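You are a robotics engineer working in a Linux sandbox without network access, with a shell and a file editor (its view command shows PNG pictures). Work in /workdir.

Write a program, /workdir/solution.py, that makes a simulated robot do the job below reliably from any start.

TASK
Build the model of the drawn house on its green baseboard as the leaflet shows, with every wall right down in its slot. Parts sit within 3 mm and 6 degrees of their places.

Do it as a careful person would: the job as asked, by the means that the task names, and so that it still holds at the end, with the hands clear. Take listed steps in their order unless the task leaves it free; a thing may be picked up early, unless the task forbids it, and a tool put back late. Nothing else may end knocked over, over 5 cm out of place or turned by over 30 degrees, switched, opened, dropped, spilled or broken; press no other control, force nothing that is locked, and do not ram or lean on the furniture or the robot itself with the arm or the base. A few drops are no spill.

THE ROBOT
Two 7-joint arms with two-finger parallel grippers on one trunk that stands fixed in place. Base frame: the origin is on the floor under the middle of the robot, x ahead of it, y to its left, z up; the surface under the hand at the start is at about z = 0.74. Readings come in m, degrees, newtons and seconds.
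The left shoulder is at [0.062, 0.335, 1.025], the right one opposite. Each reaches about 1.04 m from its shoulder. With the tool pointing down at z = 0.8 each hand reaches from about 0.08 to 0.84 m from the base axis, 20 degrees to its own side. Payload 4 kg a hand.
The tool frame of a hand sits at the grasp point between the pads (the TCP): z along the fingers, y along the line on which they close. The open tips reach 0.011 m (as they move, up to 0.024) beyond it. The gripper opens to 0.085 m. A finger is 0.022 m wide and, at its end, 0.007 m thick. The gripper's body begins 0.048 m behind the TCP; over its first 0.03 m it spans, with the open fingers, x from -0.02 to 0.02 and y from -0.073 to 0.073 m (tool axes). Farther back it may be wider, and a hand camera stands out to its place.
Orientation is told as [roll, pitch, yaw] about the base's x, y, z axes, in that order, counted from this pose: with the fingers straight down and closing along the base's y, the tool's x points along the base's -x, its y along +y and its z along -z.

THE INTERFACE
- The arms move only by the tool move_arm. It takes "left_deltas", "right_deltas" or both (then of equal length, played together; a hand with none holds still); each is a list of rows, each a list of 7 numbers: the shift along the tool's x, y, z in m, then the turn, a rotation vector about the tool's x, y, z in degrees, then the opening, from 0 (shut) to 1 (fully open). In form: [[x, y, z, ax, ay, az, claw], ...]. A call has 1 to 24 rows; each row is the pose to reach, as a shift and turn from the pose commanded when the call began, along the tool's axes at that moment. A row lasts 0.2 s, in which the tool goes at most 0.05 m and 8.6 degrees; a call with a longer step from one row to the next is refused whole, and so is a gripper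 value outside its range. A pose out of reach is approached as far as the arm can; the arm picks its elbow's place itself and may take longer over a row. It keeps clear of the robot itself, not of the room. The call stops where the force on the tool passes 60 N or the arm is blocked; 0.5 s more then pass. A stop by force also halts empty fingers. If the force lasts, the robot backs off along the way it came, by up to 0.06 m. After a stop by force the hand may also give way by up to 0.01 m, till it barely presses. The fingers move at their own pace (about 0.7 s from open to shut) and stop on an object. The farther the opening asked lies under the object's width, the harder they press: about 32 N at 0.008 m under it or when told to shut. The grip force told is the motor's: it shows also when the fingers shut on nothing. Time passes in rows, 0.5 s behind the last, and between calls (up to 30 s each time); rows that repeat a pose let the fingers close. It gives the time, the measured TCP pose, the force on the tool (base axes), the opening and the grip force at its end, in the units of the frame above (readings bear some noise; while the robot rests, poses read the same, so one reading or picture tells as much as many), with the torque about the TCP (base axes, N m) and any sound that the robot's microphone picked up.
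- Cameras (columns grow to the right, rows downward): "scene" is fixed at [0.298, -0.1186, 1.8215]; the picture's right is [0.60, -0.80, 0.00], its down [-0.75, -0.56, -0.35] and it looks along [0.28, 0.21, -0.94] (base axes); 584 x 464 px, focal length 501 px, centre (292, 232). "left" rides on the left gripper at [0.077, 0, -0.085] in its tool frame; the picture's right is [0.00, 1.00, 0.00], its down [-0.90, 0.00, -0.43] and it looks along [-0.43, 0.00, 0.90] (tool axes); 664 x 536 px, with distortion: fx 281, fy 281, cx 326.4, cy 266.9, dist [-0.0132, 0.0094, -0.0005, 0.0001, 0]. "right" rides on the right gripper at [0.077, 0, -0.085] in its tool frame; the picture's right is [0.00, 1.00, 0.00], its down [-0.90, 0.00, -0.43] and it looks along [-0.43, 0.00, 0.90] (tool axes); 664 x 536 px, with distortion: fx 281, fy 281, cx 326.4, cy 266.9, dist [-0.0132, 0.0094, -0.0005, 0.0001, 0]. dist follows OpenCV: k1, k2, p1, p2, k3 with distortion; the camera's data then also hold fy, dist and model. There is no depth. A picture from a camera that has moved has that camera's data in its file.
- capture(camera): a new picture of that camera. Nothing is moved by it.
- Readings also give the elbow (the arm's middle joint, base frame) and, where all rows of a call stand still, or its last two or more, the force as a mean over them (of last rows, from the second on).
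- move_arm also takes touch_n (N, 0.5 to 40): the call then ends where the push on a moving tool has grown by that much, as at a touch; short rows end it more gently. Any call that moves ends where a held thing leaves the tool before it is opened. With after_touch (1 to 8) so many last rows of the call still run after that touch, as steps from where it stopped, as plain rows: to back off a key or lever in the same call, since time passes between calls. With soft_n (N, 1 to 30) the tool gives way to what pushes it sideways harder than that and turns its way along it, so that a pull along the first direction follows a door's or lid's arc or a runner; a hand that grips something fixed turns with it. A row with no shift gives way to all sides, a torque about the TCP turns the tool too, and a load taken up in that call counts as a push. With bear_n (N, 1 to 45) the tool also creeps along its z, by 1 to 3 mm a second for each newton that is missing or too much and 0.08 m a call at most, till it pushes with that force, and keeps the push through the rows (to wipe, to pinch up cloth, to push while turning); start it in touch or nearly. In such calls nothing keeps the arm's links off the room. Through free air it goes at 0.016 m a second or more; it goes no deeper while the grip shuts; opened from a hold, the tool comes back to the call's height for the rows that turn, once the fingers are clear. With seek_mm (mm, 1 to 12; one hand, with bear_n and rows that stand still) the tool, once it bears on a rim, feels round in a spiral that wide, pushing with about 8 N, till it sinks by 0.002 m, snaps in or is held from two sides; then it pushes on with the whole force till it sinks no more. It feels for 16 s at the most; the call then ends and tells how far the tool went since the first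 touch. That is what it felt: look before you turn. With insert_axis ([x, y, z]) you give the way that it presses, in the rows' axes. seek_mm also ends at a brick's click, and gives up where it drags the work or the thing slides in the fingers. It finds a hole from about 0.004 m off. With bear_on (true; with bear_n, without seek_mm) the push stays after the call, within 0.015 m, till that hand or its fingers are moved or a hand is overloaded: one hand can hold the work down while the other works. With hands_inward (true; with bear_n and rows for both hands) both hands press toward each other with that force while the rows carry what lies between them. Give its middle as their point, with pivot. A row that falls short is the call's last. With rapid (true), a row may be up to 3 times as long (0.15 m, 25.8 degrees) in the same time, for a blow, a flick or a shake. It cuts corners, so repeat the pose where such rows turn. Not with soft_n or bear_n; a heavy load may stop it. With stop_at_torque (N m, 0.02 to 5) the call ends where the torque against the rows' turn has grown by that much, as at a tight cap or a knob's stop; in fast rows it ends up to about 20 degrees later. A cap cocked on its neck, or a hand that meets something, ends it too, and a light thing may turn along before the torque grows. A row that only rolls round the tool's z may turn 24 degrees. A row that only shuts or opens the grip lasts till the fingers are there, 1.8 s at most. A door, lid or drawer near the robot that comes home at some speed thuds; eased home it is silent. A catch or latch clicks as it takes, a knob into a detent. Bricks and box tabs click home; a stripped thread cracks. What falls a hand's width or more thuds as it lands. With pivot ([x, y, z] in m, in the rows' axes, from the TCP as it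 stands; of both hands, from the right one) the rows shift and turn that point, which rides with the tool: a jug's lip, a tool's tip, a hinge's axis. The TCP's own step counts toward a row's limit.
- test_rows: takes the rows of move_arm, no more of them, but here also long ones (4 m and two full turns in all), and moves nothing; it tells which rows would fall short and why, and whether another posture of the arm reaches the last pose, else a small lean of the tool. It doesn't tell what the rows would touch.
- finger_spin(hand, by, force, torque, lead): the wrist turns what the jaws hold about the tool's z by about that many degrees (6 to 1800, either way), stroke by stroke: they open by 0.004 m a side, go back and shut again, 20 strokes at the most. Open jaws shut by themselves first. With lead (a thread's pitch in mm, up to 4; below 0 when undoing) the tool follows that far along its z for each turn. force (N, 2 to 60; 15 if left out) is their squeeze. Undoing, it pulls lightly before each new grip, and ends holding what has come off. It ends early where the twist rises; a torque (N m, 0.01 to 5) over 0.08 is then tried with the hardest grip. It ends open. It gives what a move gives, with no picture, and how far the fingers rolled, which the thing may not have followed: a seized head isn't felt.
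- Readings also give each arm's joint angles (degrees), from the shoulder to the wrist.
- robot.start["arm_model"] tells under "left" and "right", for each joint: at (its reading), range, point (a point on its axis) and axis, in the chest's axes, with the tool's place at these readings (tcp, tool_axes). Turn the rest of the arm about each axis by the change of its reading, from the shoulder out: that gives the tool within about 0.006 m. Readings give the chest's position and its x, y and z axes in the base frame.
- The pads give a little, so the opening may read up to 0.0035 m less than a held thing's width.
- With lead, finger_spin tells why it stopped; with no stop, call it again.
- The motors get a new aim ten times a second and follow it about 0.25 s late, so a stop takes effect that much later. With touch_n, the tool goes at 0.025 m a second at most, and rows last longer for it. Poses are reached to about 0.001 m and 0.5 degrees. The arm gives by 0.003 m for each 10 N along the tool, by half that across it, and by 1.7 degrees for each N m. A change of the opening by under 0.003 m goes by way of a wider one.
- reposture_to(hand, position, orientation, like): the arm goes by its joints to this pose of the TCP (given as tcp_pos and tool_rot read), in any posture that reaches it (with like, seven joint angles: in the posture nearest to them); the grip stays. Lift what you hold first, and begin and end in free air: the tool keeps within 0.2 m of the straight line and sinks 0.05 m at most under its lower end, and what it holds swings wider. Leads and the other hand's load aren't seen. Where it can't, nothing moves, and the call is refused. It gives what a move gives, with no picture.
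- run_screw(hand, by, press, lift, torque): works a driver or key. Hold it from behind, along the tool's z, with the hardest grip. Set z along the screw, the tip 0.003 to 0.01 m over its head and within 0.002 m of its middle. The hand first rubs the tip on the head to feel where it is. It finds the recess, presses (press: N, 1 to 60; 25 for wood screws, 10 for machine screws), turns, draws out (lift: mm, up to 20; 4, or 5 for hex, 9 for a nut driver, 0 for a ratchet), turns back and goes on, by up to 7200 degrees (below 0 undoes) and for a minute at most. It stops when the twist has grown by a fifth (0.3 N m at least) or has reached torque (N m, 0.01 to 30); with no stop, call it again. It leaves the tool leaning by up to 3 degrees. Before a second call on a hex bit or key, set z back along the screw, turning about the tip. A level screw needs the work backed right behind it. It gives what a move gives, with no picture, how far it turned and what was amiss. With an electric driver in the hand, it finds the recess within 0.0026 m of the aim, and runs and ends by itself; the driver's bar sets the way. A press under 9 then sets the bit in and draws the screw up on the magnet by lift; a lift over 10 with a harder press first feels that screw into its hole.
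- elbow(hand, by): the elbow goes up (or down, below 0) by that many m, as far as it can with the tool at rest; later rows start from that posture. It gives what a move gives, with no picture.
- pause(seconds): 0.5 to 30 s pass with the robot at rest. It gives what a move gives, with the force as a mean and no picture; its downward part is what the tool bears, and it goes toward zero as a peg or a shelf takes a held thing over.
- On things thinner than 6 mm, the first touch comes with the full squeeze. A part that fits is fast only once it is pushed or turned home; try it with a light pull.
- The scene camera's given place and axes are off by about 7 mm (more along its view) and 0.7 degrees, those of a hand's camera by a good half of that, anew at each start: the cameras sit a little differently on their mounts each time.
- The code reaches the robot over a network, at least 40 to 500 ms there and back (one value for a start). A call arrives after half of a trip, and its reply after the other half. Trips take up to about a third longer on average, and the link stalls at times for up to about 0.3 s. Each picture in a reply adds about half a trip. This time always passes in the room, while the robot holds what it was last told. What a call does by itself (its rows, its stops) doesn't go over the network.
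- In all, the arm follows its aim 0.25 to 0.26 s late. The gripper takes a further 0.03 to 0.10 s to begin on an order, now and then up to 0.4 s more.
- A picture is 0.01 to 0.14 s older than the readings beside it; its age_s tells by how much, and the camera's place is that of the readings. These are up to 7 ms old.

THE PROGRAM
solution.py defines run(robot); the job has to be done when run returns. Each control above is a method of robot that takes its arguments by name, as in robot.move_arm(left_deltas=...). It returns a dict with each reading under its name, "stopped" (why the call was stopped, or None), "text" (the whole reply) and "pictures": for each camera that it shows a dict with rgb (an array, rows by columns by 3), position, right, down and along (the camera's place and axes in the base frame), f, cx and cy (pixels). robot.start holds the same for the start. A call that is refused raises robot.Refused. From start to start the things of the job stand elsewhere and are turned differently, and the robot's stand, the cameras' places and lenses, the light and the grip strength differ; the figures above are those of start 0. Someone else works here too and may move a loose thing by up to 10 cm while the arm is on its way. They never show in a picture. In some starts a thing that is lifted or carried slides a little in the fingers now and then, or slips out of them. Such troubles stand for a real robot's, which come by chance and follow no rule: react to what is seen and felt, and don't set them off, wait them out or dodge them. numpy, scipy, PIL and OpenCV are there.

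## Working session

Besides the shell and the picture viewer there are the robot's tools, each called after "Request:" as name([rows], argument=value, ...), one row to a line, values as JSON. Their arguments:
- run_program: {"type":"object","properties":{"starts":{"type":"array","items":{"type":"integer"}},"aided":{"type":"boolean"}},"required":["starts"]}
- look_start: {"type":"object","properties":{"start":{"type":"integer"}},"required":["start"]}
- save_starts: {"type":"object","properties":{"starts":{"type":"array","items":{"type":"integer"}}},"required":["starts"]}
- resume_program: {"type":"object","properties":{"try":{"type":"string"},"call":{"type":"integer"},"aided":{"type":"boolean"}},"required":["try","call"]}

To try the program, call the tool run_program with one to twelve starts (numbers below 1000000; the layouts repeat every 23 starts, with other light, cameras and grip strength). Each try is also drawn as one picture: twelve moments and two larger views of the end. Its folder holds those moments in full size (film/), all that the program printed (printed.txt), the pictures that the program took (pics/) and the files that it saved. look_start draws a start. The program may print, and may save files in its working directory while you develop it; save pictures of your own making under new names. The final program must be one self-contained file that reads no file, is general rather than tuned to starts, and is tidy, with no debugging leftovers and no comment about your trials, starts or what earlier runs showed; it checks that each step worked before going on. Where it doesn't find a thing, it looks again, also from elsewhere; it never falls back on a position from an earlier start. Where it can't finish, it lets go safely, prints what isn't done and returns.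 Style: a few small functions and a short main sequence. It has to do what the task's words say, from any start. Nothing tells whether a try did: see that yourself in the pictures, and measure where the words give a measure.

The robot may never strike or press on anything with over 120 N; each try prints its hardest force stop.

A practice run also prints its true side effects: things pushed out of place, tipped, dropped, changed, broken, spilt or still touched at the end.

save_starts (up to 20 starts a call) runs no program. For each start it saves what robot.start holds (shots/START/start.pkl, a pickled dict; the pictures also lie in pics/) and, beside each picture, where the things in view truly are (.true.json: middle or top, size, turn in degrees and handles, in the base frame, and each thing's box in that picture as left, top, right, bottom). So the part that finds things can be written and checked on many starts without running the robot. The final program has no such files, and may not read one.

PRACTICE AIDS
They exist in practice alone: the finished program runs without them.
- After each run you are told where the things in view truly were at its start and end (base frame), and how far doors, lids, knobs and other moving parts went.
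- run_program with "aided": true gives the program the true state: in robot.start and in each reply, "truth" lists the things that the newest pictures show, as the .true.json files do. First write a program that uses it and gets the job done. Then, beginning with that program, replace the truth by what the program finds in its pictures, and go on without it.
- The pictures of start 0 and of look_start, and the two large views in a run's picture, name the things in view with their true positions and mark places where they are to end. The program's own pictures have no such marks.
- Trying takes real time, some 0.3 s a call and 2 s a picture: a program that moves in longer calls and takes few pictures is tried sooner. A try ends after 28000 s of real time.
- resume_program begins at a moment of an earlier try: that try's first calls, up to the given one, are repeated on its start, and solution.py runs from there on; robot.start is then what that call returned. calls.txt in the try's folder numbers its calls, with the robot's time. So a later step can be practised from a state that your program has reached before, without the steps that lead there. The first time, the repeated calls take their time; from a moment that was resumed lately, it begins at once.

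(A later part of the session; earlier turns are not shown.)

```bash
cd /workdir; cat src/50_plan*; cat src/40_arm*
```

```text
# ---------------------------------------------------------------- choosing grips

FINGER_ROOM, REGRIP_COST = 14, 4.0
Move = namedtuple("Move", "arm grip width place final")


def grips_across(handle, axis):
    """The ways to close the fingers on a handle along one of its axes: tool pose and width."""
    hull = handle.piece.hull
    centre, half = hull.mean(0), np.ptp(hull, axis=0) / 2
    spins = range(0, 90, 18) if len(hull) > len(CORNERS) else [0]
    width, bite = round(2 * half[axis]), np.minimum(2 * half - np.clip(half / 3, 2, 3), PAD)
    for y, lean in product((AXES[axis], -AXES[axis]), np.arange(0, 360, 7.5)):
        z = turn(y * lean) @ AXES[axis - 1]
        if angle(-z[2]) > handle.most_lean:
            continue
        x = np.cross(y, z)
        at_rim = -np.sign(z) * (half - bite + PAD / 2 * (abs(x) + abs(z)))
        pads = [at_rim * a for a in AXES if abs(z @ a) > 0.6] + [at_rim] * int(abs(z).max() < 0.87)
        for pad, spin in product(pads, spins):
            yield pose(*centre, spin) @ frame(np.c_[x, y, z], pad - z * (fingertip(width) - PAD / 2)), width


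@lru_cache(None)
def grips(shape):
    ways = [way for handle in shape.handles for axis in handle.axes for way in grips_across(handle, axis)
            if way[1] + FINGER_ROOM < OPEN]
    return [np.array(column) for column in zip(*ways)]


def rests(part):
    """The ways in which a part can lie on a table, each with the angle by which it may tip without falling."""
    sides = [pose(roll=90) @ pose(yaw=90 * i) for i in range(4)]
    found = []
    for way in [pose(), *sides, pose(roll=180)]:
        points = apply(way, part.shape.hull - part.shape.middle)
        height = -points[:, 2].min()
        foot = points[points[:, 2] < 1 - height, :2]
        tipping = heading((height, min(foot.max(0).min(), -foot.min(0).max())))
        if tipping > 3:
            found.append((pose(z=height) @ way @ pose(*-part.shape.middle), tipping))
    return found


def grip_costs(arms, shape, places, tools, widths):
    """The cost of each arm and grip (columns) at each place of the part (rows), obstacles aside."""
    costs = np.full((len(places), len(arms), len(tools)), np.inf)
    place, grip = np.nonzero(places[:, 2, :3] @ tools[:, :3, 2].T < -0.55)
    held = places[place] @ tools[grip]
    pads = held[:, :3, 3] + held[:, :3, 2] * (fingertip(widths[grip, None]) - PAD / 2)
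    weight = (places[place] @ [*shape.middle, 1])[:, :3] - pads
    twisting = (np.cross(weight, Z) * held[:, :3, 1]).sum(1) * shape.volume / 1.2e6
    for i, arm in enumerate(arms):
        costs[place, i, grip] = arm.strain(held) + twisting ** 2 + (widths[grip] / 70) ** 2
    return costs.reshape(len(places), -1)


def uphill(tool):
    """The steepest direction along the faces of the fingers."""
    return unit(Z - tool[:3, 1] * tool[2, 1])


def withdrawn(tool, by):
    return shifted(tool, by * uphill(tool))


def crowding(part, place, grip, width, others, taken):
    """The cost of how near the gripper comes to other things; infinite where it would touch."""
    shut, ajar = (Body(gripper(min(gap, OPEN)), place @ grip) for gap in (width, width + FINGER_ROOM))
    itself = [Body(part.shape, place)]
    fits = taken or clearance(ajar, itself) > 0.5 and clearance(shut, itself) > -0.5
    if not fits or corners(shut)[:, 2].min() < TABLE_Z + 1:
        return np.inf
    room = min(clearance(hand, others) for hand in (shut, ajar, Body(ajar.shape, withdrawn(ajar.pose, 25))))
    return np.inf if room < 1 else 3 * ramp(room, 8, 1) ** 2


def way_out(part, others):
    """The direction in which a part can be lifted without catching on anything above it."""
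    def room(way):
        places = [shifted(part.pose, far * way + 12 * Z) for far in range(5, 60, 10)]
        return min(0.5, *(clearance(Body(part.shape, place), others) for place in places))

    return max([Z, *(Z + CIRCLE[::2])], key=room)


def cheapest_chain(costs, stays, check):
    """The cheapest way of (grip, place) moves from place 0 to a place whose stay is free, and its cost.

    check(place, grip) adds to the cost of a grip; it is asked only about grips on a chosen way.
    """
    checked = set()
    while True:
        from_place = np.where(stays == 0, 0, np.inf)
        for _ in range(4):
            from_grip = (costs + from_place[:, None]).min(0)
            from_place = np.where(stays == 0, 0, (costs + from_grip).min(1) + stays)
        if np.isinf(from_place[0]):
            return [], np.inf
        place, moves, used = 0, [], set()
        while stays[place]:
            grip = (costs[place] + from_grip).argmin()
            moves.append((grip, (costs[:, grip] + from_place).argmin()))
            used |= {(place, grip), (moves[-1][1], grip)}
            place = moves[-1][1]
        if used <= checked:
            return moves, from_place[0] - stays[0]
        for pair in used - checked:
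            costs[pair] += check(*pair)
        checked |= used


def resting_places(part, others, spots):
    """The poses in which the part could be set down at the spots, each with its cost."""
    stops = [(pose(*spot, yaw) @ rest, REGRIP_COST + 10 / tipping)
             for rest, tipping in rests(part) for spot in spots for yaw in range(0, 360, 30)]
    return [stop for stop in stops if clearance(Body(part.shape, shifted(stop[0], 8 * Z)), others) > 7]


def plan_move(arms, part, others, goals, stops=()):
    """The first move on the part's way to one of the goals, by way of the stops if need be, and the way's cost."""
    tools, widths = grips(part.shape)
    held = part.base in arms
    if held:
        tools, widths = np.r_[[inv(part.local)], tools], np.r_[round(part.base.gap), widths]
    places = np.array([part.pose, *goals, *(place for place, _ in stops)])
    stays = np.array([REGRIP_COST] + [0] * len(goals) + [stay for _, stay in stops])

    @lru_cache(None)
    def check(place, grip):
        return crowding(part, places[place], tools[grip], widths[grip], others, taken=held and grip == 0)

    costs = grip_costs(arms, part.shape, places, tools, widths)
    if held:
        costs[0] = np.where(np.arange(costs.shape[1]) == arms.index(part.base) * len(tools), 0, np.inf)
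    moves, cost = cheapest_chain(costs, stays, lambda place, column: check(place, column % len(tools)))
    if not moves:
        return None, cost
    (arm, grip), place = divmod(moves[0][0], len(tools)), places[moves[0][1]]
    return Move(arms[arm], tools[grip], widths[grip], place, len(moves) == 1), cost


def push_points(part):
    """The points at which a fallen part can be pushed, level and about square to its side, each with the direction."""
    solid = Solids([part])
    for yaw, aside, rise in product(range(0, 360, 8), (-0.35, 0, 0.35), (0, 6)):
        way, side, _ = turn(yaw * Z).T
        start = part.middle[None] + aside * np.ptp(corners(part) @ side) * side + rise * Z - 100 * way
        far = 100 * solid.entry(start, start + 100 * way)
        if far < 100 and solid.distance(start + (far - 10) * way) > 8.5:
            yield start[0] + far * way, way


def slides(part, point, way, others, table):
    """How far a point of the part can be pushed, each time with the pose that the part then takes."""
    place, inertia = part.pose, (np.ptp(part.shape.hull, axis=0) ** 2).sum() / 12
    for far in range(10, 170, 10):
        lever = point - apply(place, part.shape.middle)
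        spin = np.degrees(np.cross(lever, 10 * way) * Z / (lever @ lever + inertia))
        place, point = frame(turn(spin), point + 10 * way) @ shifted(place, -point), point + 10 * way
        body = Body(part.shape, shifted(place, 4 * Z))
        if clearance(body, others) < -1 or far > 20 and table[plan_cells(corners(body))].min() < 3:
            return
        if far in (30, 50, 80, 120, 160):
            yield far, place


def lying_cost(arms, part, others, place):
    """How hard the part would be to grip once it has settled from that pose; more so if it would not lie flat."""
    flat = laid_flat(part.shape, place, others)
    lying = Thing(part.name, part.shape, None, place if flat is None else flat)
    return min(plan_move(arms, lying, others, [lying.pose])[1] + 12 * (flat is None), 30)


def stroke(arms, part, others, table, point, way, far):
    """The easiest way to push a point so far with shut fingers: cost, arm, first and last tool pose; None if none."""
    strokes, fist = [], gripper(0)
    for arm, spin, lean, aside in product(arms, range(0, 360, 90), (0, -15, 15), (0, -7, 7)):
        tips = point + np.outer([-17, far - 11], way) + aside * np.cross(Z, way)
        tip = max(tips, key=lambda tip: norm(tip - arm.shoulder))
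        tool = pose(*tip, heading(way), 0, lean) @ pose(z=fingertip(0), yaw=spin) @ DOWN
        tool = shifted(arm.within_reach(tool, tip), -tip)
        tool = shifted(tool, -(corners(Body(fist, tool))[:, 2].min() + 2) * Z)
        tools = np.array([shifted(tool, tip) for tip in np.linspace(*tips, far // 15 + 1)])
        if table[plan_cells(tips)].min() > 6 and (spin % 180 or not aside):
            strokes.append((arm.strain(tools, -10).max() + abs(aside) / 7, arm, tools))
    for cost, arm, tools in sorted(strokes, key=lambda found: found[0]):
        if np.isfinite(cost) and clearance(Body(fist, tools[0]), [part]) > 2:
            if all(clearance(Body(fist, tool), others) > 1.2 for tool in tools):
                return cost, arm, tools[0], tools[-1]


def plan_push(arms, part, others, table):
    """How to push a fallen part to where it can be gripped: the arm, two tool poses and the part's new pose."""
    pushes = []
    for point, way in push_points(part):
        jams = sum(way @ jam > 0.7 for jam in part.jams)
        for far, place in slides(part, point, way, others, table):
            if found := stroke(arms, part, others, table, point, way, far):
                effort, arm, first, last = found
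                cost = lying_cost(arms, part, others, place) + norm(place[:3, 3] - arm.shoulder) / 40
                pushes.append((cost + effort / 2 + far / 40 + 25 * jams, arm, first, last, place))
    if not pushes:
        raise Mishap(f"cannot get a grip on the {part.name}")
    note('pushes', len(pushes), sorted(round(float(push[0]), 1) for push in pushes)[:5])  # DEV
    return min(pushes, key=lambda push: push[0])[1:]


# ---------------------------------------------------------------- the arms

UPPER_ARM, FOREARM, WRIST_TO_TCP, FULL_REACH = 420.8, 314.3, 309.5, 730.0
OPEN, PAD = 85, 22
DOWN = pose(pitch=180)
LENS = pose(76.9, 0, -84.3, 90, 0, -25.5)


def fingertip(gap):
    """How far the fingers reach beyond the TCP."""
    return np.sqrt(57.15 ** 2 - (gap / 2 - 6) ** 2) - 33.1


@lru_cache(None)
def gripper(gap):
    inner, tip = gap / 2, fingertip(gap)
    pieces = [box(0, 0, 80, 80, -200, -78), box(0, 0, 60, 84, -78, -52), box(0, 0, 40, 136, -84, -48),
              box(-44, 0, 28, 44, -95, -52), box(82, 0, 46, 44, -165, -75), box(50, 0, 30, 90, -165, -110)]
    for side in (-1, 1):
        pieces += [box(0, side * (inner + 3.5), PAD, 7, tip - 38, tip),
                   box(0, side * (inner + 10), PAD, 6, tip - 40, tip - 5),
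                   box(0, side * (inner + 15), 28, 26, tip - 60, tip - 39),
                   box(0, side * (inner + 19) / 2, 39, inner + 7, -50, tip - 41)]
    return Shape(*pieces)


@lru_cache(None)
def fingers(gap):
    """What a hand's own camera sees of it."""
    return Shape(*(piece for piece in gripper(gap).pieces if piece.centre[2] > LENS[2, 3]))


def between(start, end, stride):
    step = to_step(inv(start) @ end)
    count = int(max(norm(step[:3]) / stride, norm(step[3:]) / 7)) + 1
    return [start @ from_step(step * (i + 1) / count) for i in range(count)]


def heading(vector):
    return np.degrees(np.arctan2(vector[1], vector[0]))


class Arm(Thing):
    """One arm; as a thing it is the gripper, and its pose is the tool's."""

    def __init__(self, robot, side):
        super().__init__(side, None)
        self.robot, self.outward = robot, 1 if side == "left" else -1
        self.shoulder = np.array(robot.start["chest position"]) * 1000 + [60, 330 * self.outward, 0]
        self.rest = pose(350, 530 * self.outward, TABLE_Z + 290, 180) @ DOWN
        self.mount, self.lens_offsets = np.eye(4), []
        self.read(robot.start)
        self.opening = OPEN

    def read(self, reply):
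        position, angles = reply[f"{self.name}_tcp_pos"], reply[f"{self.name}_tool_rot"]
        self.local = pose(*np.array(position) * 1000, *angles[::-1]) @ DOWN
        self.gap, self.elbow = reply[f"{self.name}_finger_gap"] * 1000, np.array(reply[f"{self.name}_elbow"]) * 1000
        self.bend, self.twist = np.multiply(reply[f"{self.name}_joint angles"][5:], [1, self.outward])
        self.shape = gripper(round(self.gap))

    def order(self, control, **details):
        try:
            reply = control(**details)
        except self.robot.Refused as refusal:
            raise Mishap(f"the {self.name} arm refused: {refusal}") from refusal
        self.read(reply)
        return reply

    def play(self, tools, **feel):
        """Plays one row per tool pose; tells whether the hand got there without a stop."""
        steps = [to_step(inv(self.pose) @ tool) for tool in tools]
        rows = [[*map(float, step[:3] / 1000), *map(float, step[3:]), self.opening / OPEN] for step in steps]
        reply = self.order(self.robot.move_arm, **{f"{self.name}_deltas": rows}, **feel)
        return not reply["stopped"] and "out of reach" not in reply["text"]

    def move(self, *targets, stride=42, **feel):
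        """Goes through the tool poses, a stride per row; tells whether the hand got there without a stop."""
        path = [self.pose]
        for target in targets:
            path += between(path[-1], self.within_reach(target), stride)
        return all(self.play(path[first:first + 24], **feel) for first in range(1, len(path), 24))

    def seek(self):
        """Feels round for the hole under what the hand holds."""
        self.play([self.pose] * 2, bear_n=10, seek_mm=3, insert_axis=(-self.pose[2, :3]).tolist())

    def set_fingers(self, opening):
        self.opening = float(min(opening, OPEN))
        self.play([self.pose] * 3)

    def raise_elbow(self):
        """Takes the posture that all later moves assume: elbow up, and the wrist in the middle of its range."""
        self.order(self.robot.reposture_to, hand=self.name, position=[0.46, 0.33 * self.outward, 1.03],
                   orientation=[0, 0, 180], like=[0, 14, 0, 93, 0, 73, 0])

    def look(self, other):
        picture = self.robot.capture(camera=self.name)["pictures"][self.name]
        axes = Rotation.from_matrix(np.c_[picture["right"], picture["down"], picture["along"]]).as_matrix()
        position = np.array(picture["position"]) * 1000
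        self.lens_offsets.append(position - (self.pose @ LENS)[:3, 3])
        camera = frame(axes, position - np.median(self.lens_offsets, 0))
        self.local = camera @ inv(LENS)
        hands = [Body(fingers(round(self.gap)), self.pose), Body(other.shape, other.pose)]
        return View(picture, camera @ self.mount, hands)

    def joints(self, tools):
        """Where the elbow (taken as up) and the wrist are for a stack of tool poses."""
        wrist = tools[..., :3, 3] - WRIST_TO_TCP * tools[..., :3, 2]
        line, span = unit(wrist - self.shoulder), norm(wrist - self.shoulder, axis=-1, keepdims=True)
        along = np.minimum((span ** 2 + UPPER_ARM ** 2 - FOREARM ** 2) / (2 * span), UPPER_ARM)
        rise = unit(Z - line * line[..., 2:]) * np.sqrt(UPPER_ARM ** 2 - along ** 2)
        return self.shoulder + line * along + rise, wrist

    def wrist_angles(self, tools):
        elbow, wrist = self.joints(tools)
        x, y, z = np.einsum("...i,...ij->j...", unit(wrist - elbow), tools[..., :3, :3])
        return angle(z), heading((x, -y))

    def strain(self, tools, headroom=10):
        """How awkward each tool pose is; infinite where the arm cannot take it, or the wrist might turn over."""
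        (elbow, wrist), (bend, twist) = self.joints(tools), self.wrist_angles(tools)
        span, lean = norm(wrist + headroom * Z - self.shoulder, axis=-1), angle(-tools[..., 2, 2])
        underarm = unit(np.cross(np.cross(elbow - self.shoulder, wrist - elbow), wrist - elbow))
        bent_down = (underarm * tools[..., :3, 2]).sum(-1) > 0.2
        possible = (330 < span) & (span < FULL_REACH + 0.1) & bent_down & (bend < 108) & (abs(twist) < 150)
        cost = 4 * ramp(span, FULL_REACH - 30, FULL_REACH) ** 2 + (twist / 140) ** 6 + (lean / 30) ** 2
        across = np.minimum(tools[..., 1, 3] * self.outward, 0)
        return np.where(possible & (bend > 20), cost + (across / 250) ** 2, np.inf)

    def spheres(self, tools):
        """Points along the arm and the hand, to keep the other arm away from."""
        (elbow, wrist), tcp = self.joints(tools), tools[..., :3, 3]
        elbow += self.elbow - self.joints(self.pose)[0]
        return np.vstack([*np.linspace(elbow, wrist, 4), *np.linspace(wrist, tcp, 5), (tools @ LENS)[..., :3, 3]])

    def within_reach(self, tool, pivot=None):
        """The tool pose, leant about the pivot towards the shoulder if the arm is too short for it."""
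        pivot = tool[:3, 3] if pivot is None else pivot
        wrist, shoulder = self.joints(tool)[1] - pivot, self.shoulder - pivot
        allowed = angle((wrist @ wrist + shoulder @ shoulder - FULL_REACH ** 2) / (2 * norm(wrist) * norm(shoulder)))
        towards = swing(wrist, shoulder)
        return frame(turn(unit(towards) * max(0, norm(towards) - allowed)), pivot) @ shifted(tool, -pivot)

    def route(self, target):
        """Tool poses from here to the target, turning the way that the last joint allows."""
        ends = []
        for tool in (self.pose, target):
            lean = swing(-Z, tool[:3, 2])
            ends.append(np.r_[tool[:3, 3], lean, heading(turn(-lean) @ -tool[:3, 0])])
        sweep = heading(target[:3, 3] - self.shoulder) - heading(self.pose[:3, 3] - self.shoulder)
        expected = ends[0][6] + sweep + self.twist - self.wrist_angles(target)[1]
        ends[1][6] += 360 * round((expected - ends[1][6]) / 360)
        change = ends[1] - ends[0]
        count = int(max(norm(change[:3]) / 40, norm(change[3:]) / 6.5)) + 2
        return [frame(turn(p[3:6]) @ turn(Z * p[6]), p[:3]) @ DOWN for p in np.linspace(*ends, count)]

    def viewpoints(self, target, offset, twist=0):
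        """Tool poses, the best first, that see the target from about that offset."""
        tools = []
        for yaw, sideways in product(range(0, 360, 20), (-0.5, 0, 0.5)):
            upright = turn(Z * yaw) @ DOWN[:3, :3]
            rotation = turn(swing(upright @ [-0.15, sideways, 1], -offset)) @ upright
            tools.append(self.within_reach(frame(rotation, target + offset - rotation @ LENS[:3, 3]), target))
        tools = np.array(tools)
        astray = norm((tools @ LENS)[:, :3, 3] - target - offset, axis=1)
        costs = self.strain(tools, 0) + (astray / 40) ** 2 + ((self.wrist_angles(tools)[1] - twist) / 50) ** 2
        return [tools[i] for i in costs.argsort() if np.isfinite(costs[i])]
```

```bash
cd /workdir; cat src/30_vision*; cat build.py; cat tmp/sum.py; cat tmp/ed.py
```

```text
# ---------------------------------------------------------------- seeing

CELL = 3.0
PLAN_ORIGIN = np.array([0.0, -1100.0])
PLAN = np.dstack([*np.mgrid[0:420, 0:734] * CELL, np.full((420, 734), TABLE_Z)]) + [*PLAN_ORIGIN, 0]
COARSE, FINE, LOCAL = (10, 10, 7, 7, 5, 3, 2, 2), (5, 4, 3, 2, 2), (3, 2, 2)

# How far a pose may be off: along x, y, z and about x, y, z.
SLIDING = (4, 4, 0, 0, 0, 3)
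SHIFTING = (2.5, 2.5, 0, 0, 0, 1)
TUMBLED = (5, 5, 5, 8, 8, 8)
SEATED = (1, 1, 1, 1, 1, 1)
LEANING = (0.5, 0.5, 0.5, 4, 3, 1)
GRIPPED = (3, 0.4, 3, 0.5, 4, 0.7)
CAMERA_JITTER = (0.3, 0.3, 0.3, 0.08, 0.08, 0.08)
CAMERA_MOUNT = (8, 8, 8, 1, 1, 1)
FIRM = (0, 0, 0, 0, 0, 0)
NUDGES = [*CHANCE.normal(size=(24, 6)), *((0, 0, sag, 0, 0, 0) for sag in range(1, 7))]
ATTEMPTS = [(LOCAL, FIRM), (COARSE, FIRM), *((FINE, nudge) for nudge in NUDGES)]
Edges = namedtuple("Edges", "points along pixels normals bright")


def plan_cells(points):
    """The rows and the columns of the plan of the table that lie under the points."""
    cells = np.clip((points[..., :2] - PLAN_ORIGIN) / CELL, 0, np.array(PLAN.shape[:2]) - 1)
    return tuple(np.moveaxis(np.int32(cells), -1, 0))


class View:
    """A picture with its camera's pose, and the hands that hide things in it."""

    def __init__(self, picture, camera, hands):
        self.picture, self.pose, self.hands = picture, camera, hands
        self.rgb = cv2.GaussianBlur(picture["rgb"].astype("f4"), (0, 0), 0.7)

    @property
    def eye(self):
        return self.pose[:3, 3]

    def pixels(self, points):
        lens, local = self.picture, (points - self.eye) @ self.pose[:3, :3]
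        a, b = (np.clip(local[..., i] / np.maximum(local[..., 2], 1), -3, 3) for i in (0, 1))
        k1, k2, p1, p2, k3 = lens["dist"]
        r = a * a + b * b
        radial = 1 + r * (k1 + r * (k2 + r * k3))
        return np.stack([lens["f"] * (a * radial + 2 * p1 * a * b + p2 * (r + 2 * a * a)) + lens["cx"],
                         lens["fy"] * (b * radial + 2 * p2 * a * b + p1 * (r + 2 * b * b)) + lens["cy"]], -1)

    def onto_table(self, points):
        """Where the lines of sight through the points meet the table."""
        rays = points - self.eye
        return self.eye + rays * (TABLE_Z - self.eye[2]) / np.minimum(rays[..., 2:], -1)

    def cells(self, points):
        """Where points appear on the plan of the table, as row and column."""
        return (self.onto_table(points)[:, :2] - PLAN_ORIGIN) / CELL

    @cached_property
    def colours(self):
        """How well each pixel fits each colour (0 to 1), judged against the blue of the table."""
        logs = np.log(self.rgb + 8)
        blueness = logs[..., 2] - logs[..., 0]
        table = np.median(logs[blueness > np.percentile(blueness, 95) - 0.12], 0)
        red, green, blue = (logs - table).transpose(2, 0, 1)
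        warmth, tint, light = red - blue, green - (red + blue) / 2, (red + green + blue) / 3
        is_blue, is_green = ramp(warmth, 0.18, 0.1), ramp(tint, 0.14, 0.2) * ramp(warmth, 0.85, 0.7)
        other = (1 - is_blue) * (1 - is_green)
        return np.float32([is_blue, is_green, other * ramp(warmth, 0.52, 0.66) * ramp(tint, -0.02, 0.03),
                           other * ramp(warmth, 0.6, 0.5) * ramp(light, -0.5, -0.25),
                           other * ramp(warmth, 0.85, 0.7) * ramp(light, -0.25, -0.5)])

    @cached_property
    def plan(self):
        """The colours as seen on the plane of the table: 1 fits, -1 does not, 0 is out of sight."""
        open_sight = np.ones(self.rgb.shape[:2], "f4")
        for piece in self.hands[0].shape.pieces:
            points = apply(self.hands[0].pose, piece.hull)
            if ((points - self.eye) @ self.pose[:3, 2]).min() > 5:
                fill(open_sight, self.pixels(points), 0)
        lookup = self.pixels(PLAN).astype("f4")
        return np.array([cv2.remap((2 * fits - 1) * open_sight, lookup, None, cv2.INTER_LINEAR)
                         for fits in self.colours])


def fill(canvas, pixels, value):
    cv2.fillConvexPoly(canvas, cv2.convexHull(np.int32(pixels * 16)), value, shift=4)


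def visible_edges(view, thing, solids):
    """The thing's edge points that are in sight."""
    place, edges = thing.pose, thing.shape.edges
    along, first, second = (edges[:, i:i + 3] @ place[:3, :3].T for i in (3, 6, 9))
    points = apply(place, edges[:, :3])
    points += edges[:, 12:13] * unit(np.cross(along, view.eye - points))
    pixels = view.pixels(points)
    tangents = view.pixels(points + along) - pixels
    faced = np.maximum(*(((view.eye - points) * face).sum(1) for face in (first, second))) > 0
    framed = ((pixels > 6) & (pixels < np.array(view.rgb.shape[1::-1]) - 7)).all(1)
    shown = np.flatnonzero(faced & framed & (norm(tangents, axis=1) > 0.25))
    shown = shown[~solids.hide(points[shown], view.eye, thing)]
    return [column[shown] for column in (points, along, pixels, unit(tangents)[:, ::-1] * [1, -1], edges[:, 13] > 0)]


def clear_edges(view, things, group):
    """The group's visible edge points that no other edge runs close to in the picture."""
    solids = Solids(things + view.hands)
    edges = [np.concatenate(column) for column in zip(*(visible_edges(view, thing, solids) for thing in group))]
    points, along, pixels, normals, bright = edges
    i, j = cKDTree(pixels).query_pairs(6, output_type="ndarray").T
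    close = ((abs((normals[i] * normals[j]).sum(1)) > 0.9) & (abs(((pixels[i] - pixels[j]) * normals[i]).sum(1)) < 3.2)
             & (norm(np.cross(points[i] - points[j], along[i]), axis=1) > 1.3))
    clear = bright | ~np.isin(range(len(points)), [i[close], j[close]])
    return Edges(*(column[clear] for column in edges))


def nearest_edges(view, edges, reach):
    """How far along each edge point's normal the picture has an edge, and how distinct it is (0 to 1)."""
    if not len(edges.points):
        return np.zeros(0), np.zeros(0)
    steps = np.arange(-reach - 2, reach + 2.1, 0.5)
    lines = edges.pixels[:, None] + edges.normals[:, None] * steps[:, None]
    sideways = edges.normals[:, None, ::-1] * [1, -1]
    profile = np.mean([cv2.remap(view.rgb, np.float32(lines + i * sideways), None, cv2.INTER_CUBIC,
                                 borderMode=cv2.BORDER_REPLICATE) for i in (-1, 0, 1)], 0)
    ridge = (2 * profile[:, 3:-3] - profile[:, 6:] - profile[:, :-6]).mean(2)
    contrast = np.where(edges.bright[:, None], ridge, norm(profile[:, 4:-2] - profile[:, 2:-4], axis=2))
    before, peak, after, steps = contrast[:, :-2], contrast[:, 1:-1], contrast[:, 2:], steps[4:-4]
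    merit = np.sqrt(abs(peak)) * np.exp(-(steps / reach) ** 2) * ((peak > before) & (peak >= after) & (peak > 4))
    best = np.arange(len(merit)), merit.argmax(1)
    between = 0.25 * (before - after)[best] / np.minimum((before - 2 * peak + after)[best], -1e-6)
    found = merit[best] > 0
    return found * (steps[best[1]] + between), found * np.minimum(peak[best] / 25, 1)


def sensitivity(points, gradients, centre):
    """How edge offsets change as the points make a small step in the given frame."""
    local = gradients @ centre[:3, :3]
    return np.hstack([local, np.radians(np.cross(apply(inv(centre), points), local))])


def riders(thing, things):
    """The thing and all that stands firmly on it."""
    standing = [other for other in things if other.base is thing and not isinstance(other, Deck)]
    return [thing] + [rider for other in standing for rider in riders(other, things)]


def edge_equations(views, things, thing, centre, reach):
    """For each edge point: its sensitivity to the thing, each camera and the mount; its offset and its weight."""
    equations = []
    for number, view in enumerate(views):
        edges = clear_edges(view, things, riders(thing, things))
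        gradients = ((view.pixels(edges.points + AXES[:, None]) - edges.pixels) * edges.normals).sum(2).T
        rows = np.zeros((len(gradients), len(views) + 2, 6))
        rows[:, 0] = sensitivity(edges.points, gradients, centre)
        rows[:, number + 1] = rows[:, -1] = -sensitivity(edges.points, gradients, view.pose)
        equations.append((rows, *nearest_edges(view, edges, reach)))
    return [np.concatenate(column) for column in zip(*equations)]


def fit(views, things, thing, doubt, reaches=FINE, centre=None, nudge=FIRM, jitter=FIRM, mount=FIRM):
    """Moves a thing, and the cameras if they are in doubt too, till its edges meet the pictures'.

    Returns how far the thing went, in units of its doubt, and the correction of the cameras' mount.
    """
    centre = frame(position=thing.middle) if centre is None else centre
    doubts, place, cameras = np.array([doubt, *[jitter] * len(views), mount]), thing.pose, [v.pose for v in views]
    steps = np.r_[nudge, np.zeros(doubts.size - 6)]
    for reach in (*reaches, None):
        motions = [from_step(step) for step in steps.reshape(-1, 6) * doubts]
        thing.put(centre @ motions[0] @ inv(centre) @ place, thing.base)
        for view, camera, motion in zip(views, cameras, motions[1:]):
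            view.pose = camera @ motions[-1] @ motion
        if not reach:
            return norm(steps[:6]), motions[-1]
        rows, offsets, weights = edge_equations(views, things, thing, centre, reach)
        rows = (rows * doubts).reshape(-1, doubts.size)
        offsets = offsets + rows @ steps
        for scale in (0.6, 0.4, 0.3, 0.2, 0.2, 0.2):
            weighted = rows.T * weights / (1 + ((offsets - rows @ steps) / (scale * reach)) ** 2)
            steps = np.linalg.solve(weighted @ rows + np.eye(doubts.size), weighted @ offsets)


def support(views, things, thing, trust=0):
    """The share of the edges of a thing and its riders that the pictures bear out, with so many points on trust."""
    group = riders(thing, things)
    offsets, weights = np.hstack([nearest_edges(view, clear_edges(view, things, group), 2) for view in views])
    return (ramp(abs(offsets), 1.2, 0.5) @ ramp(weights, 0.12, 0.3) + trust) / (len(offsets) + 5 + trust)


def settle(views, things, thing, doubt, centre=None, enough=1):
    """Fits a thing from several starting poses, keeps the fit that is best borne out, and gives its support."""
    start, fits = thing.local, []
    for reaches, nudge in ATTEMPTS:
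        thing.local = start
        distance, _ = fit(views, things, thing, doubt, reaches, centre, nudge)
        share = support(views, things, thing)
        fits.append((share - 0.03 * min(distance, 2), share, thing.local))
        if share > enough:
            break
    _, share, thing.local = max(fits, key=lambda found: found[0])
    return share


def paint(view, bodies, corner, size):
    """The colours that the bodies would give to a part of the view's plan; -1 elsewhere."""
    canvas = np.full(size, -1, "i2")
    hulls = [(apply(body.pose, piece.hull), piece, body.pose) for body in bodies for piece in body.shape.pieces]
    hulls.sort(key=lambda h: (round(h[0][:, 2].min()), -norm(h[0].mean(0)[:2] - view.eye[:2])))
    for hull, piece, place in hulls:
        if piece.colour and (piece.facing is None or (view.eye - hull[0]) @ place[:3, :3] @ piece.facing > 0):
            fill(canvas, (view.cells(hull) - corner)[:, ::-1], piece.colour)
    return canvas


def slide(view, plan, group, place, reach):
    """Slides the painted group over the plan, up to reach cells from a place; gives the best score and place."""
    bodies = [Body(shape, place @ local) for shape, local in group]
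    cells = view.cells(np.vstack([corners(body) for body in bodies]))
    low, high = np.int32(cells.min(0)) - 4, np.int32(cells.max(0)) + 6
    if (low < reach).any() or (high + reach > plan.shape[1:]).any():
        return -1.0, place
    canvas = paint(view, bodies, low, high - low)
    window = plan[:, low[0] - reach:high[0] + reach, low[1] - reach:high[1] + reach]
    halo = cv2.dilate(np.uint8(canvas > 0), np.ones((7, 7))) > (canvas > 0)
    layers = [(window[colour], canvas == colour) for colour in np.unique(canvas)[1:]]
    layers.append(((window[BLUE] - window[group[0].shape.pieces[0].colour]) / 2, halo))
    scores = sum(cv2.matchTemplate(seen, np.float32(mask), cv2.TM_CCORR) / mask.sum() ** 0.5 for seen, mask in layers)
    best = np.array(np.unravel_index(scores.argmax(), scores.shape))
    return scores.max() / sum(mask.sum() ** 0.5 for _, mask in layers), shifted(place, [*(best - reach) * CELL, 0])


def guesses(view, group, others):
    """The places where the group's colours fit best, apart from what the other things explain."""
    plan = view.plan * (paint(view, others, (0, 0), PLAN.shape[:2]) < 0)
    main = cv2.blur(np.float32(plan[group[0].shape.pieces[0].colour] > 0), (48, 48), borderType=cv2.BORDER_CONSTANT)
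    least = 0.3 * np.sort(np.ptp(group[0].shape.hull, axis=0))[:2].prod() / (48 * CELL) ** 2
    tiles = PLAN[::36, ::36][main[::36, ::36] > least]
    tiles = tiles[norm(tiles - view.eye, axis=1) < 1.6 * (view.eye[2] - TABLE_Z)]
    rough = [slide(view, plan, group, pose(*tile, yaw), 22) for tile in tiles for yaw in range(0, 360, 12)]
    likely = [place for score, place in sorted(rough, key=lambda guess: -guess[0]) if score > 0.2]
    return [max((slide(view, plan, group, frame(turn(Z * yaw) @ place[:3, :3], place[:3, 3]), 5)
                 for yaw in range(-10, 11, 2)), key=lambda guess: guess[0]) for place in distinct(likely, 30, 6)]


"""python build.py [final | drops "<expr of part>"]: joins src/*.py into solution.py (dev build keeps '# DEV' lines and adds logging)."""
import glob,sys
def source(dev=True):
    s=''.join(open(f).read() for f in sorted(glob.glob('/workdir/src/*.py')))
    if dev: return s+open('/workdir/src/dev_tail.txt').read()
    return ''.join(l for l in s.splitlines(True) if not l.rstrip().endswith('# DEV'))
if __name__=='__main__':
    s=source(sys.argv[1:]!=['final'])
    if sys.argv[1:2]==['drops']: s+=open('/workdir/src/dev_drops.txt').read()+'\n\nDROP_P = lambda part: '+sys.argv[2]+'\n'
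    compile(s,'solution.py','exec'); open('/workdir/solution.py','w').write(s); print(s.count('\n'),'lines')
import sys,re,glob
for d in sorted(glob.glob('/workdir/runs/'+sys.argv[1])):
    if not glob.glob(d+'/notes.txt'): continue
    print('==',d.split('/')[-1]); line=''
    for l in open(d+'/notes.txt'):
        w=l.split()
        if len(w)<2: continue
        br=[[float(x) for x in b.split()] if re.match(r'^[-\d. ]+$',b) else b for b in re.findall(r'\[([^\[\]]*)\]',l)]
        sh=re.search(r' (\d\.\d\d) \[',l); sh=sh and sh.group(1)[1:]
        if w[1]=='plan':
            if line: print(line)
            m=re.search(r'plan (.*) (left|right) w (\S+) final (\S+) cost (\S+) lean (\S+)',l)
            line=f"{w[0]} {''.join(x[0] for x in m[1].split())} {m[2][0].upper()}{m[3]}/{float(m[6]):.0f}{'' if m[4]=='True' else ' VIA'}:"
        elif w[1]=='relocate' and 'baseboard' in l: b=sh
        elif w[1]=='relocate': line+=f' r{sh}'
        elif w[1]=='measure': line+=f' m{sh}'+(f'({br[1][0]:.1f},{br[1][2]:.1f},{br[1][4]:.1f}°)' if max(abs(br[1][0]),abs(br[1][2]),abs(br[1][4]))>1.2 else '')
        elif w[1]=='down': line+=f' D({br[0][0]:.1f},{br[0][1]:.1f},{br[0][2]:.1f})'
        elif w[1]=='placed': line+=f' b{b} P({br[0][0]:.1f},{br[0][1]:.1f},{br[0][2]:.1f},{max(map(abs,br[0][3:])):.1f}°)'
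        elif w[1]=='MISHAP': line+=' !!'+w[0]+' '+' '.join(w[2:])+'!!'
        elif w[1]=='>>' and not re.search(r'hand\): touch \[',l): line+=' <'+w[0]+' '+' '.join(w[3:])[:90]+'>'
        elif w[1] in('seek','END'): line+=' '+' '.join(w[1:])
    print(line)
def sub(name,old,new,count=1):
    import glob
    f=glob.glob(f'/workdir/src/*{name}*')[0]; s=open(f).read()
    assert s.count(old)>=1 and (count==0 or s.count(old)==count),(name,old[:60],s.count(old))
    open(f,'w').write(s.replace(old,new))
def cut(name,a,b,new):
    import glob
    f=glob.glob(f'/workdir/src/*{name}*')[0]; s=open(f).read(); i=s.index(a); j=s.index(b,i) if b else len(s)
    open(f,'w').write(s[:i]+new+s[j:])
```

```bash
cd /workdir; ls runs | tail -12; grep -v '>>' runs/023*/notes.txt | head -70 | cut -c1-220; cat src/dev_tail.txt; cat src/dev_drops.txt; cat tmp/res.py
```

```text
021_start128
021_start129
021_start133
022_start138
022_start140
022_start141
022_start143
022_start145
022_start146
022_start148
022_start150
023_start138
   0 plan wing storey left w 52 final True cost 2.16 lean 34.20 [712.05 159.75 824.20 0.09 -0.21 -90.90]
   4 recognise baseboard [0.32 0.28] False
   4 relocate baseboard 0.75 [676.96 117.18 740.00 -0.00 -0.00 -91.53]
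   4 decks w 0.89 [-8.94 -4.55 3.10] p 0.71 [5.81 0.70 0.72]
   4 measure wing storey 0.88 [12.41 4.55 65.55 -0.15 -1.18 -2.73] slip [0.90 -0.18 -0.15 -0.17 -1.14 -0.51] gap 51.80
   7 relocate baseboard 0.94 [678.17 118.55 740.00 -0.00 -0.00 -90.51]
   7 decks w 0.92 [-7.90 -4.14 2.65] p 0.78 [7.26 -0.96 -0.28]
   7 measure wing storey 0.97 [-2.07 -0.84 26.20 0.25 0.32 -0.28] slip [-0.20 0.23 0.65 0.01 0.18 0.01] gap 51.80
   9 down [0.59 0.90 0.07 0.15 0.05 0.18]
  14 relocate baseboard 0.95 [678.15 118.33 740.00 -0.00 -0.00 -90.71]
  14 decks w 0.97 [-7.79 -3.17 2.97] p 0.83 [7.09 -0.67 -0.14]
  14 relocate wing storey 0.98 [6.72 8.81 16.90 -0.34 0.06 -0.00]
  14 placed wing storey [-0.03 -0.19 -0.10 -0.34 0.06 -0.00]
  19 relocate baseboard 0.91 [677.71 118.05 740.00 -0.00 -0.00 -90.89]
  19 decks w 0.98 [-7.60 -3.07 2.98] p 0.75 [7.15 -0.88 -0.07]
  19 examine wing deck 0.98 [-0.10 -0.06 0.19 -0.01 0.12 0.04]
  19 STRAIGHTEN wing deck 10.94 by wing storey left 52 1.15
  21 relocate baseboard 0.89 [677.77 117.81 740.00 -0.00 -0.00 -90.99]
  21 decks w 0.94 [-8.25 -3.13 3.09] p 0.77 [6.70 -0.34 -0.02]
  21 relocate wing storey 0.94 [6.68 8.85 16.90 -0.32 0.15 -0.02]
  24 at grip [1.00 -0.83 0.41 0.14 -0.11 0.39] 52.10
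  27 relocate baseboard 0.94 [677.67 118.24 740.00 -0.00 -0.00 -90.66]
  27 decks w 0.92 [-7.28 -1.95 2.88] p 0.75 [7.15 -0.82 -0.17]
  30 relocate baseboard 0.93 [677.81 118.13 740.00 -0.00 -0.00 -90.70]
  30 decks w 0.86 [-5.35 -1.21 2.17] p 0.72 [7.15 -0.78 -0.18]
  33 relocate baseboard 0.93 [677.73 118.18 740.00 -0.00 -0.00 -90.69]
  33 decks w 0.81 [-2.88 0.58 1.12] p 0.72 [7.21 -0.78 -0.18]
  36 relocate baseboard 0.94 [677.74 118.11 740.00 -0.00 -0.00 -90.68]
  36 decks w 0.78 [-0.89 -0.93 0.75] p 0.68 [7.21 -0.78 -0.18]
  39 relocate baseboard 0.95 [677.74 118.19 740.00 -0.00 -0.00 -90.68]
  39 decks w 0.83 [-0.43 -0.24 0.16] p 0.67 [7.21 -0.78 -0.18]
  44 relocate baseboard 0.97 [677.82 118.14 740.00 -0.00 -0.00 -90.72]
  44 decks w 0.81 [-0.31 -0.63 -0.11] p 0.76 [7.10 -0.81 -0.16]
  44 relocate wing storey 0.93 [6.50 9.21 16.20 -0.19 -0.08 -0.31]
  49 relocate baseboard 0.93 [677.96 118.70 740.00 -0.00 -0.00 -90.85]
  49 decks w 0.96 [-0.26 -0.46 0.16] p 0.87 [7.03 -0.26 0.08]
  49 examine long boarded wall 0.96 [0.46 0.10 -0.08 -0.12 0.14 0.20]
  53 relocate baseboard 0.96 [677.78 118.49 740.00 -0.00 -0.00 -90.85]
  53 decks w 0.95 [-0.38 -0.29 0.01] p 0.85 [7.02 -0.47 -0.10]
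  53 examine porch deck 0.89 [0.08 -0.16 0.43 -0.00 -0.13 -0.05]
  53 STRAIGHTEN porch deck 7.25 by long boarded wall left 8 0.05
  55 relocate baseboard 0.95 [677.93 119.20 740.00 -0.00 -0.00 -90.90]
  55 decks w 0.29 [-0.38 -0.29 0.01] p 0.87 [7.58 -0.44 -0.06]
  55 relocate long boarded wall 0.95 [-0.06 -18.05 10.23 0.67 0.50 -179.97]
  58 at grip [1.18 0.09 -0.17 -0.07 -0.00 0.07] 8.00
  61 relocate baseboard 0.89 [677.61 118.76 740.00 -0.00 -0.00 -90.71]
  61 decks w 0.65 [-0.38 -0.29 0.01] p 0.75 [6.66 -0.37 -0.46]
  64 relocate baseboard 0.90 [677.66 118.77 740.00 -0.00 -0.00 -90.70]
  64 decks w 0.60 [-0.38 -0.29 0.01] p 0.73 [4.32 -1.00 -0.55]
  67 relocate baseboard 0.91 [677.65 118.81 740.00 -0.00 -0.00 -90.69]
  67 decks w 0.65 [-0.38 -0.29 0.01] p 0.25 [4.32 -1.00 -0.55]
  70 relocate baseboard 0.90 [677.62 118.78 740.00 -0.00 -0.00 -90.68]
  70 decks w 0.64 [-0.38 -0.29 0.01] p 0.31 [4.32 -1.00 -0.55]
  73 relocate baseboard 0.89 [677.58 118.74 740.00 -0.00 -0.00 -90.69]
  73 decks w 0.66 [-0.38 -0.29 0.01] p 0.29 [4.32 -1.00 -0.55]
  76 relocate baseboard 0.92 [677.68 119.31 740.00 -0.00 -0.00 -90.65]
  76 decks w 0.65 [-0.38 -0.29 0.01] p 0.26 [4.32 -1.00 -0.55]
  82 relocate baseboard 0.88 [678.25 119.97 740.00 -0.00 -0.00 -90.68]
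  82 decks w 0.87 [-7.80 -0.68 0.41] p 0.82 [-2.04 0.40 -0.04]
  82 relocate long boarded wall 0.97 [-0.59 -17.72 9.46 -0.09 0.23 -179.74]
  86 relocate baseboard 0.94 [678.20 119.70 740.00 -0.00 -0.00 -90.68]
  86 decks w 0.92 [-7.03 -0.56 0.41] p 0.75 [-1.76 0.46 -0.18]
  86 examine wing deck 0.96 [-0.21 0.12 0.54 0.40 0.24 0.09]
  86 STRAIGHTEN wing deck 7.70 by wing storey left 52 1.16
  88 relocate baseboard 0.95 [678.24 119.87 740.00 -0.00 -0.00 -90.65]
  88 decks w 0.89 [-7.20 -0.31 0.46] p 0.85 [-1.71 0.41 -0.27]
  88 relocate wing storey 0.89 [6.44 9.15 16.25 -0.27 0.03 -0.36]
  91 at grip [1.29 -0.36 -0.47 0.10 -0.07 -0.15] 52.20
  94 relocate baseboard 0.96 [678.29 119.93 740.00 -0.00 -0.00 -90.51]
  94 decks w 0.87 [-6.65 0.03 0.75] p 0.78 [-1.32 0.26 -0.36]


import pickle, time, traceback
np.set_printoptions(suppress=True, precision=2, linewidth=250)
LOG, NOTES = [], []


def _fmt(a):
    if isinstance(a, (float, np.floating)):
        return f'{a:.2f}'
    if isinstance(a, (list, tuple, np.ndarray)):
        return '[' + ' '.join(_fmt(x) for x in a) + ']'
    return str(a)


def note(*a):
    NOTES.append(f'{len(LOG) - 1:4d} ' + ' '.join(_fmt(x) for x in a))


SNAPS = []


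def snap(bench, views, what, thing, *a):
    note(what, thing.name, *a)
    SNAPS.append(dict(i=len(LOG) - 1, what=what, name=thing.name,
                      views=[(v.picture['call'], v.pose, [(h.shape.gap, h.pose) for h in v.hands]) for v in views],
                      things={t.name: (t.pose, t.base and t.base.name) for t in bench.things}))


def snap_fallen(bench, views, part, spot):
    kept = part.local
    part.put(part.merit[1] if kept is None else kept)
    snap(bench, views, 'fallen', part, part.merit[0], part.middle, part.middle - [*spot[:2], TABLE_Z], 'up', part.pose[2, :3])
    part.put(kept)


for _g in range(0, 88):
    gripper(_g).gap = fingers(_g).gap = _g


def _strip(r):
    r = dict(r)
    r['pictures'] = {c: {k: v for k, v in p.items() if k != 'rgb'} for c, p in (r.get('pictures') or {}).items()}
    return r


class Logged:
    def __init__(self, robot):
        self.robot, self.start, self.Refused = robot, robot.start, robot.Refused
        LOG.append(('start', {}, _strip(robot.start)))

    def __getattr__(self, name):
        def call(**kw):
            r = getattr(self.robot, name)(**kw)
            LOG.append((name, kw, _strip(r)))
            for p in (r.get('pictures') or {}).values():
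                p['call'] = len(LOG) - 1
            extra = [l for l in r['text'].split('\n') if l and not l.startswith(('t:', 'left_', 'right_', 'chest', 'left joints', 'right joints', 'stops so far'))]
            if extra and name != 'capture':
                s = 'left' if 'left_deltas' in kw else 'right'
                note('   >>', r.get('t'), ' | '.join(extra).replace('the force on the tool changed by as much as was asked', 'touch').replace("; the commanded pose now lies on the row's line, as far along as the tool got", ''), r.get(s + '_ft_force'))
            return r
        return call


_run = run


def run(robot):
    t0 = time.process_time()
    try:
        _run(Logged(robot))
    except Exception:
        note(traceback.format_exc())
        print(traceback.format_exc()[-400:])
    finally:
        print('calls', len(LOG), 'pics', sum(l[0] == 'capture' for l in LOG), 'cpu', round(time.process_time() - t0))
        if type(robot).__name__ != 'Replay':
            pickle.dump(LOG, open('log.pkl', 'wb'))
            pickle.dump(SNAPS, open('snaps.pkl', 'wb'))
            open('notes.txt', 'w').write('\n'.join(NOTES) + '\n')


# deliberate drops, to practise the recovery
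_hover, _DROP = hover, dict(done=set())


def hover(bench, arm, part, goal, height):
    rng = _DROP.setdefault('rng', np.random.default_rng(int(abs(LOG[0][2]['left_ft_force'][0] * 10) + LOG[0][2]['right_tcp_pos'][0] * 1e4)))
    if part.name not in _DROP['done']:
        _DROP['done'].add(part.name)
        if rng.random() < DROP_P(part):
            target = shifted(goal.pose, roomy_side(bench, arm, part, goal) + (height + 18) * Z) @ inv(part.local)
            path, clear = way_over(bench, arm, target)
            if not clear:
                travel(bench, bench.other(arm), bench.other(arm).rest)
            rows = [arm.pose]
            for t in path:
                rows += between(rows[-1], t, 42)
            k = int(rng.integers(5, len(rows) + 3))
            rows = (rows[1:] + [rows[-1]] * 9)[:k + 4]
            if len(rows) > 24:
                arm.move(*rows[:-24])
            rows = rows[-24:]
            steps = [to_step(inv(arm.pose) @ t) for t in rows]
            R = [[*map(float, s[:3] / 1000), *map(float, s[3:]), 0.0 if i < len(rows) - 4 else min(1, (arm.gap + 7) / OPEN)] for i, s in enumerate(steps)]
            arm.order(arm.robot.move_arm, **{f"{arm.name}_deltas": R})
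            arm.set_fingers(0)
            raise Mishap(f'DEV DROP {k}/{len(path)}')
    _hover(bench, arm, part, goal, height)
"""python tmp/res.py RUN START SNAP [name]: builds solution.py that begins in the state of that snapshot."""
exec(open('/workdir/tmp/rp.py').read()); load()
import base64,zlib
r=(int(sys.argv[1]),int(sys.argv[2])); S=snapat(r,int(sys.argv[3]))
r0=(int(sys.argv[4]),r[1]) if len(sys.argv)>4 else r
mounts={m[0]:from_step(np.array(m[1].split(),float)) for m in re.findall(r'calibrate (\w+) \[([^\]]*)\]',notes(r0))}
blob=base64.b64encode(zlib.compress(pickle.dumps(({n:(p.tolist(),b) for n,(p,b) in S['things'].items()},S['name'],S['what'],{k:v.tolist() for k,v in mounts.items()},np.packbits(table_of(r0)).tobytes())))).decode()
open('/workdir/solution.py','w').write(builder.source()+f'''

def get_ready(bench):
    import base64, zlib
    things, name, what, mounts, table = pickle.loads(zlib.decompress(base64.b64decode("{blob}")))
    N = {{t.name: t for t in bench.stands + bench.parts + bench.arms}}
    for n, (p, b) in things.items(): N[n].put(np.array(p))
    for n, (p, b) in things.items():
        if b: N[n].put(np.array(p), N[b])
    for arm in bench.arms:
        arm.mount = np.array(mounts[arm.name])
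        if bench.load(arm): arm.opening, bench.under_way = 0, bench.load(arm)
    bench.table = np.unpackbits(np.frombuffer(table, 'u1'))[:bench.table.size].reshape(bench.table.shape)
    map_table(bench, [])
    bench.calibrated = True
    for part in bench.parts:
        if part.base is part.seat or part.name == name: part.origin = part.whereabouts()
    if what == 'fallen':
        bench.under_way = N[name]
        N[name].lose()


draw_board_nearer = lambda bench: None
_build = build


def build(bench, parts):
    if "{S['name']}" not in [p.name for p in parts[:-1]] or {bool(os.environ.get('ALL'))}:
        _build(bench, parts)
''')
```

```bash
cd /workdir; grep -n 'MISHAP' runs/023*/notes.txt | cut -c1-150; tail -3 runs/023*/calls.txt; for n in $(grep 'MISHAP' runs/023*/notes.txt | awk '{print $1}'); do grep -m1 -E "^ *$((n+454))[ :.]" runs/023*/calls.txt | cut -c1-100; done; head -5 runs/023*/calls.txt; sed -n 1,60p src/10_geometry.py; cat runs/0[12]*/notes.txt | grep -c MISHAP
```

```text
268: 387 MISHAP the parts are still not in place
523: 763 MISHAP the wing storey is not where it was
532: 773 MISHAP the wing deck is not where it was
542: 847 MISHAP cannot find the wing deck
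552: 921 MISHAP cannot find the wing deck
562: 995 MISHAP cannot find the wing deck
572:1069 MISHAP cannot find the wing deck
582:1143 MISHAP cannot find the wing deck
1599 4547.4 s move_arm
1600 4552.5 s move_arm
1601 4553.8 s move_arm
841 2246.6 s capture
1217 3103.7 s capture
1227 3136.9 s capture
1301 3404.1 s capture
1375 3679.6 s capture
1449 3966.1 s capture
1523 4248.5 s capture
1597 4529.5 s capture
1 7.5 s reposture_to
2 15.7 s reposture_to
3 17.6 s move_arm
4 18.1 s capture
5 20.0 s move_arm
"""Builds the model house on its green baseboard, in the order of the leaflet.

Every part is a small model of boxes and cylinders. The models are matched to the hand cameras'
pictures, first by colour and then by their edges, and they also serve to choose grips that touch
nothing else. Lengths are in millimetres, angles in degrees, and poses are 4 x 4 matrices.
"""
from collections import namedtuple
from functools import cached_property, lru_cache
from itertools import product

import cv2
import numpy as np
from numpy.linalg import inv, norm
from scipy.spatial import cKDTree
from scipy.spatial.distance import cdist
from scipy.spatial.transform import Rotation

TABLE_Z = 740.0
X, Y, Z = AXES = np.eye(3)
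CHANCE = np.random.default_rng(0)


class Mishap(Exception):
    """A step did not work out."""


# ---------------------------------------------------------------- geometry

def frame(rotation=AXES, position=(0, 0, 0)):
    result = np.eye(4)
    result[:3, :3], result[:3, 3] = rotation, position
    return result


def pose(x=0, y=0, z=0, yaw=0, pitch=0, roll=0):
    return frame(Rotation.from_euler("xyz", [roll, pitch, yaw], degrees=True).as_matrix(), (x, y, z))


def turn(vector):
    return Rotation.from_rotvec(vector, degrees=True).as_matrix()


def to_step(motion):
    """A pose as six numbers: a shift and a rotation vector."""
    return np.r_[motion[:3, 3], Rotation.from_matrix(motion[:3, :3]).as_rotvec(degrees=True)]


def from_step(step):
    return frame(turn(step[3:]), step[:3])


def shifted(place, by):
    return frame(position=by) @ place


def apply(place, points):
    return points @ place[..., :3, :3].swapaxes(-1, -2) + place[..., :3, 3]


def unit(vectors):
340
```

```bash
cd /workdir; for d in runs/01[4-9]* runs/02[0-2]*; do [ -f $d/notes.txt ] || continue; r=$(grep MISHAP $d/notes.txt | grep -v DEV | cut -d' ' -f2- | sed 's/^ *[0-9]* *//' | sort | uniq -c | awk '$1>=2' | tr -s ' ' | tr '\n' ';'); [ -n "$r" ] && echo "$d $(grep -E 'built|Not in' $d/printed.txt | cut -c1-20) $r"; done
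```

```text
runs/015_start59 Not in place: wing e  7 MISHAP cannot get a grip on the wing back wall;
runs/016_start70 Not in place: long u  7 MISHAP cannot get a grip on the long upper wall; 6 MISHAP no grip would take the long plain wall to its place;
runs/016_start71 Not in place: long b  7 MISHAP no grip would take the long boarded wall to its place;
runs/016_start73 Not in place: long b  7 MISHAP no grip would take the long boarded wall to its place;
runs/016_start74 Not in place: left c  7 MISHAP no grip would take the left column to its place;
runs/016_start75 Not in place: left c  6 MISHAP no grip would take the left column to its place;
runs/016_start76 Not in place: long u  7 MISHAP no grip would take the long upper wall to its place;
runs/019_start81 Not in place: stairc  2 MISHAP the arched window wall does not go in; 7 MISHAP the arched window wall met something on its way down;
runs/019_start82 The house is built.  4 MISHAP the left arm was stopped on its way;
runs/019_start86 The house is built.  3 MISHAP the left arm was stopped on its way;
runs/019_start87 Not in place: wing b  7 MISHAP no grip would take the wing back wall to its place;
runs/019_start88 Not in place: right   8 MISHAP cannot find the right column;
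runs/021_start114 The house is built.  2 MISHAP the staircase does not sit right;
runs/021_start120 The house is built.  2 MISHAP the fingers missed the right column;
runs/021_start128 Not in place: wing w  7 MISHAP cannot find the wing window wall;
runs/021_start129 Not in place: right   7 MISHAP cannot find the right column;
runs/022_start138 The house is built.  2 MISHAP the wing storey does not go in;
```

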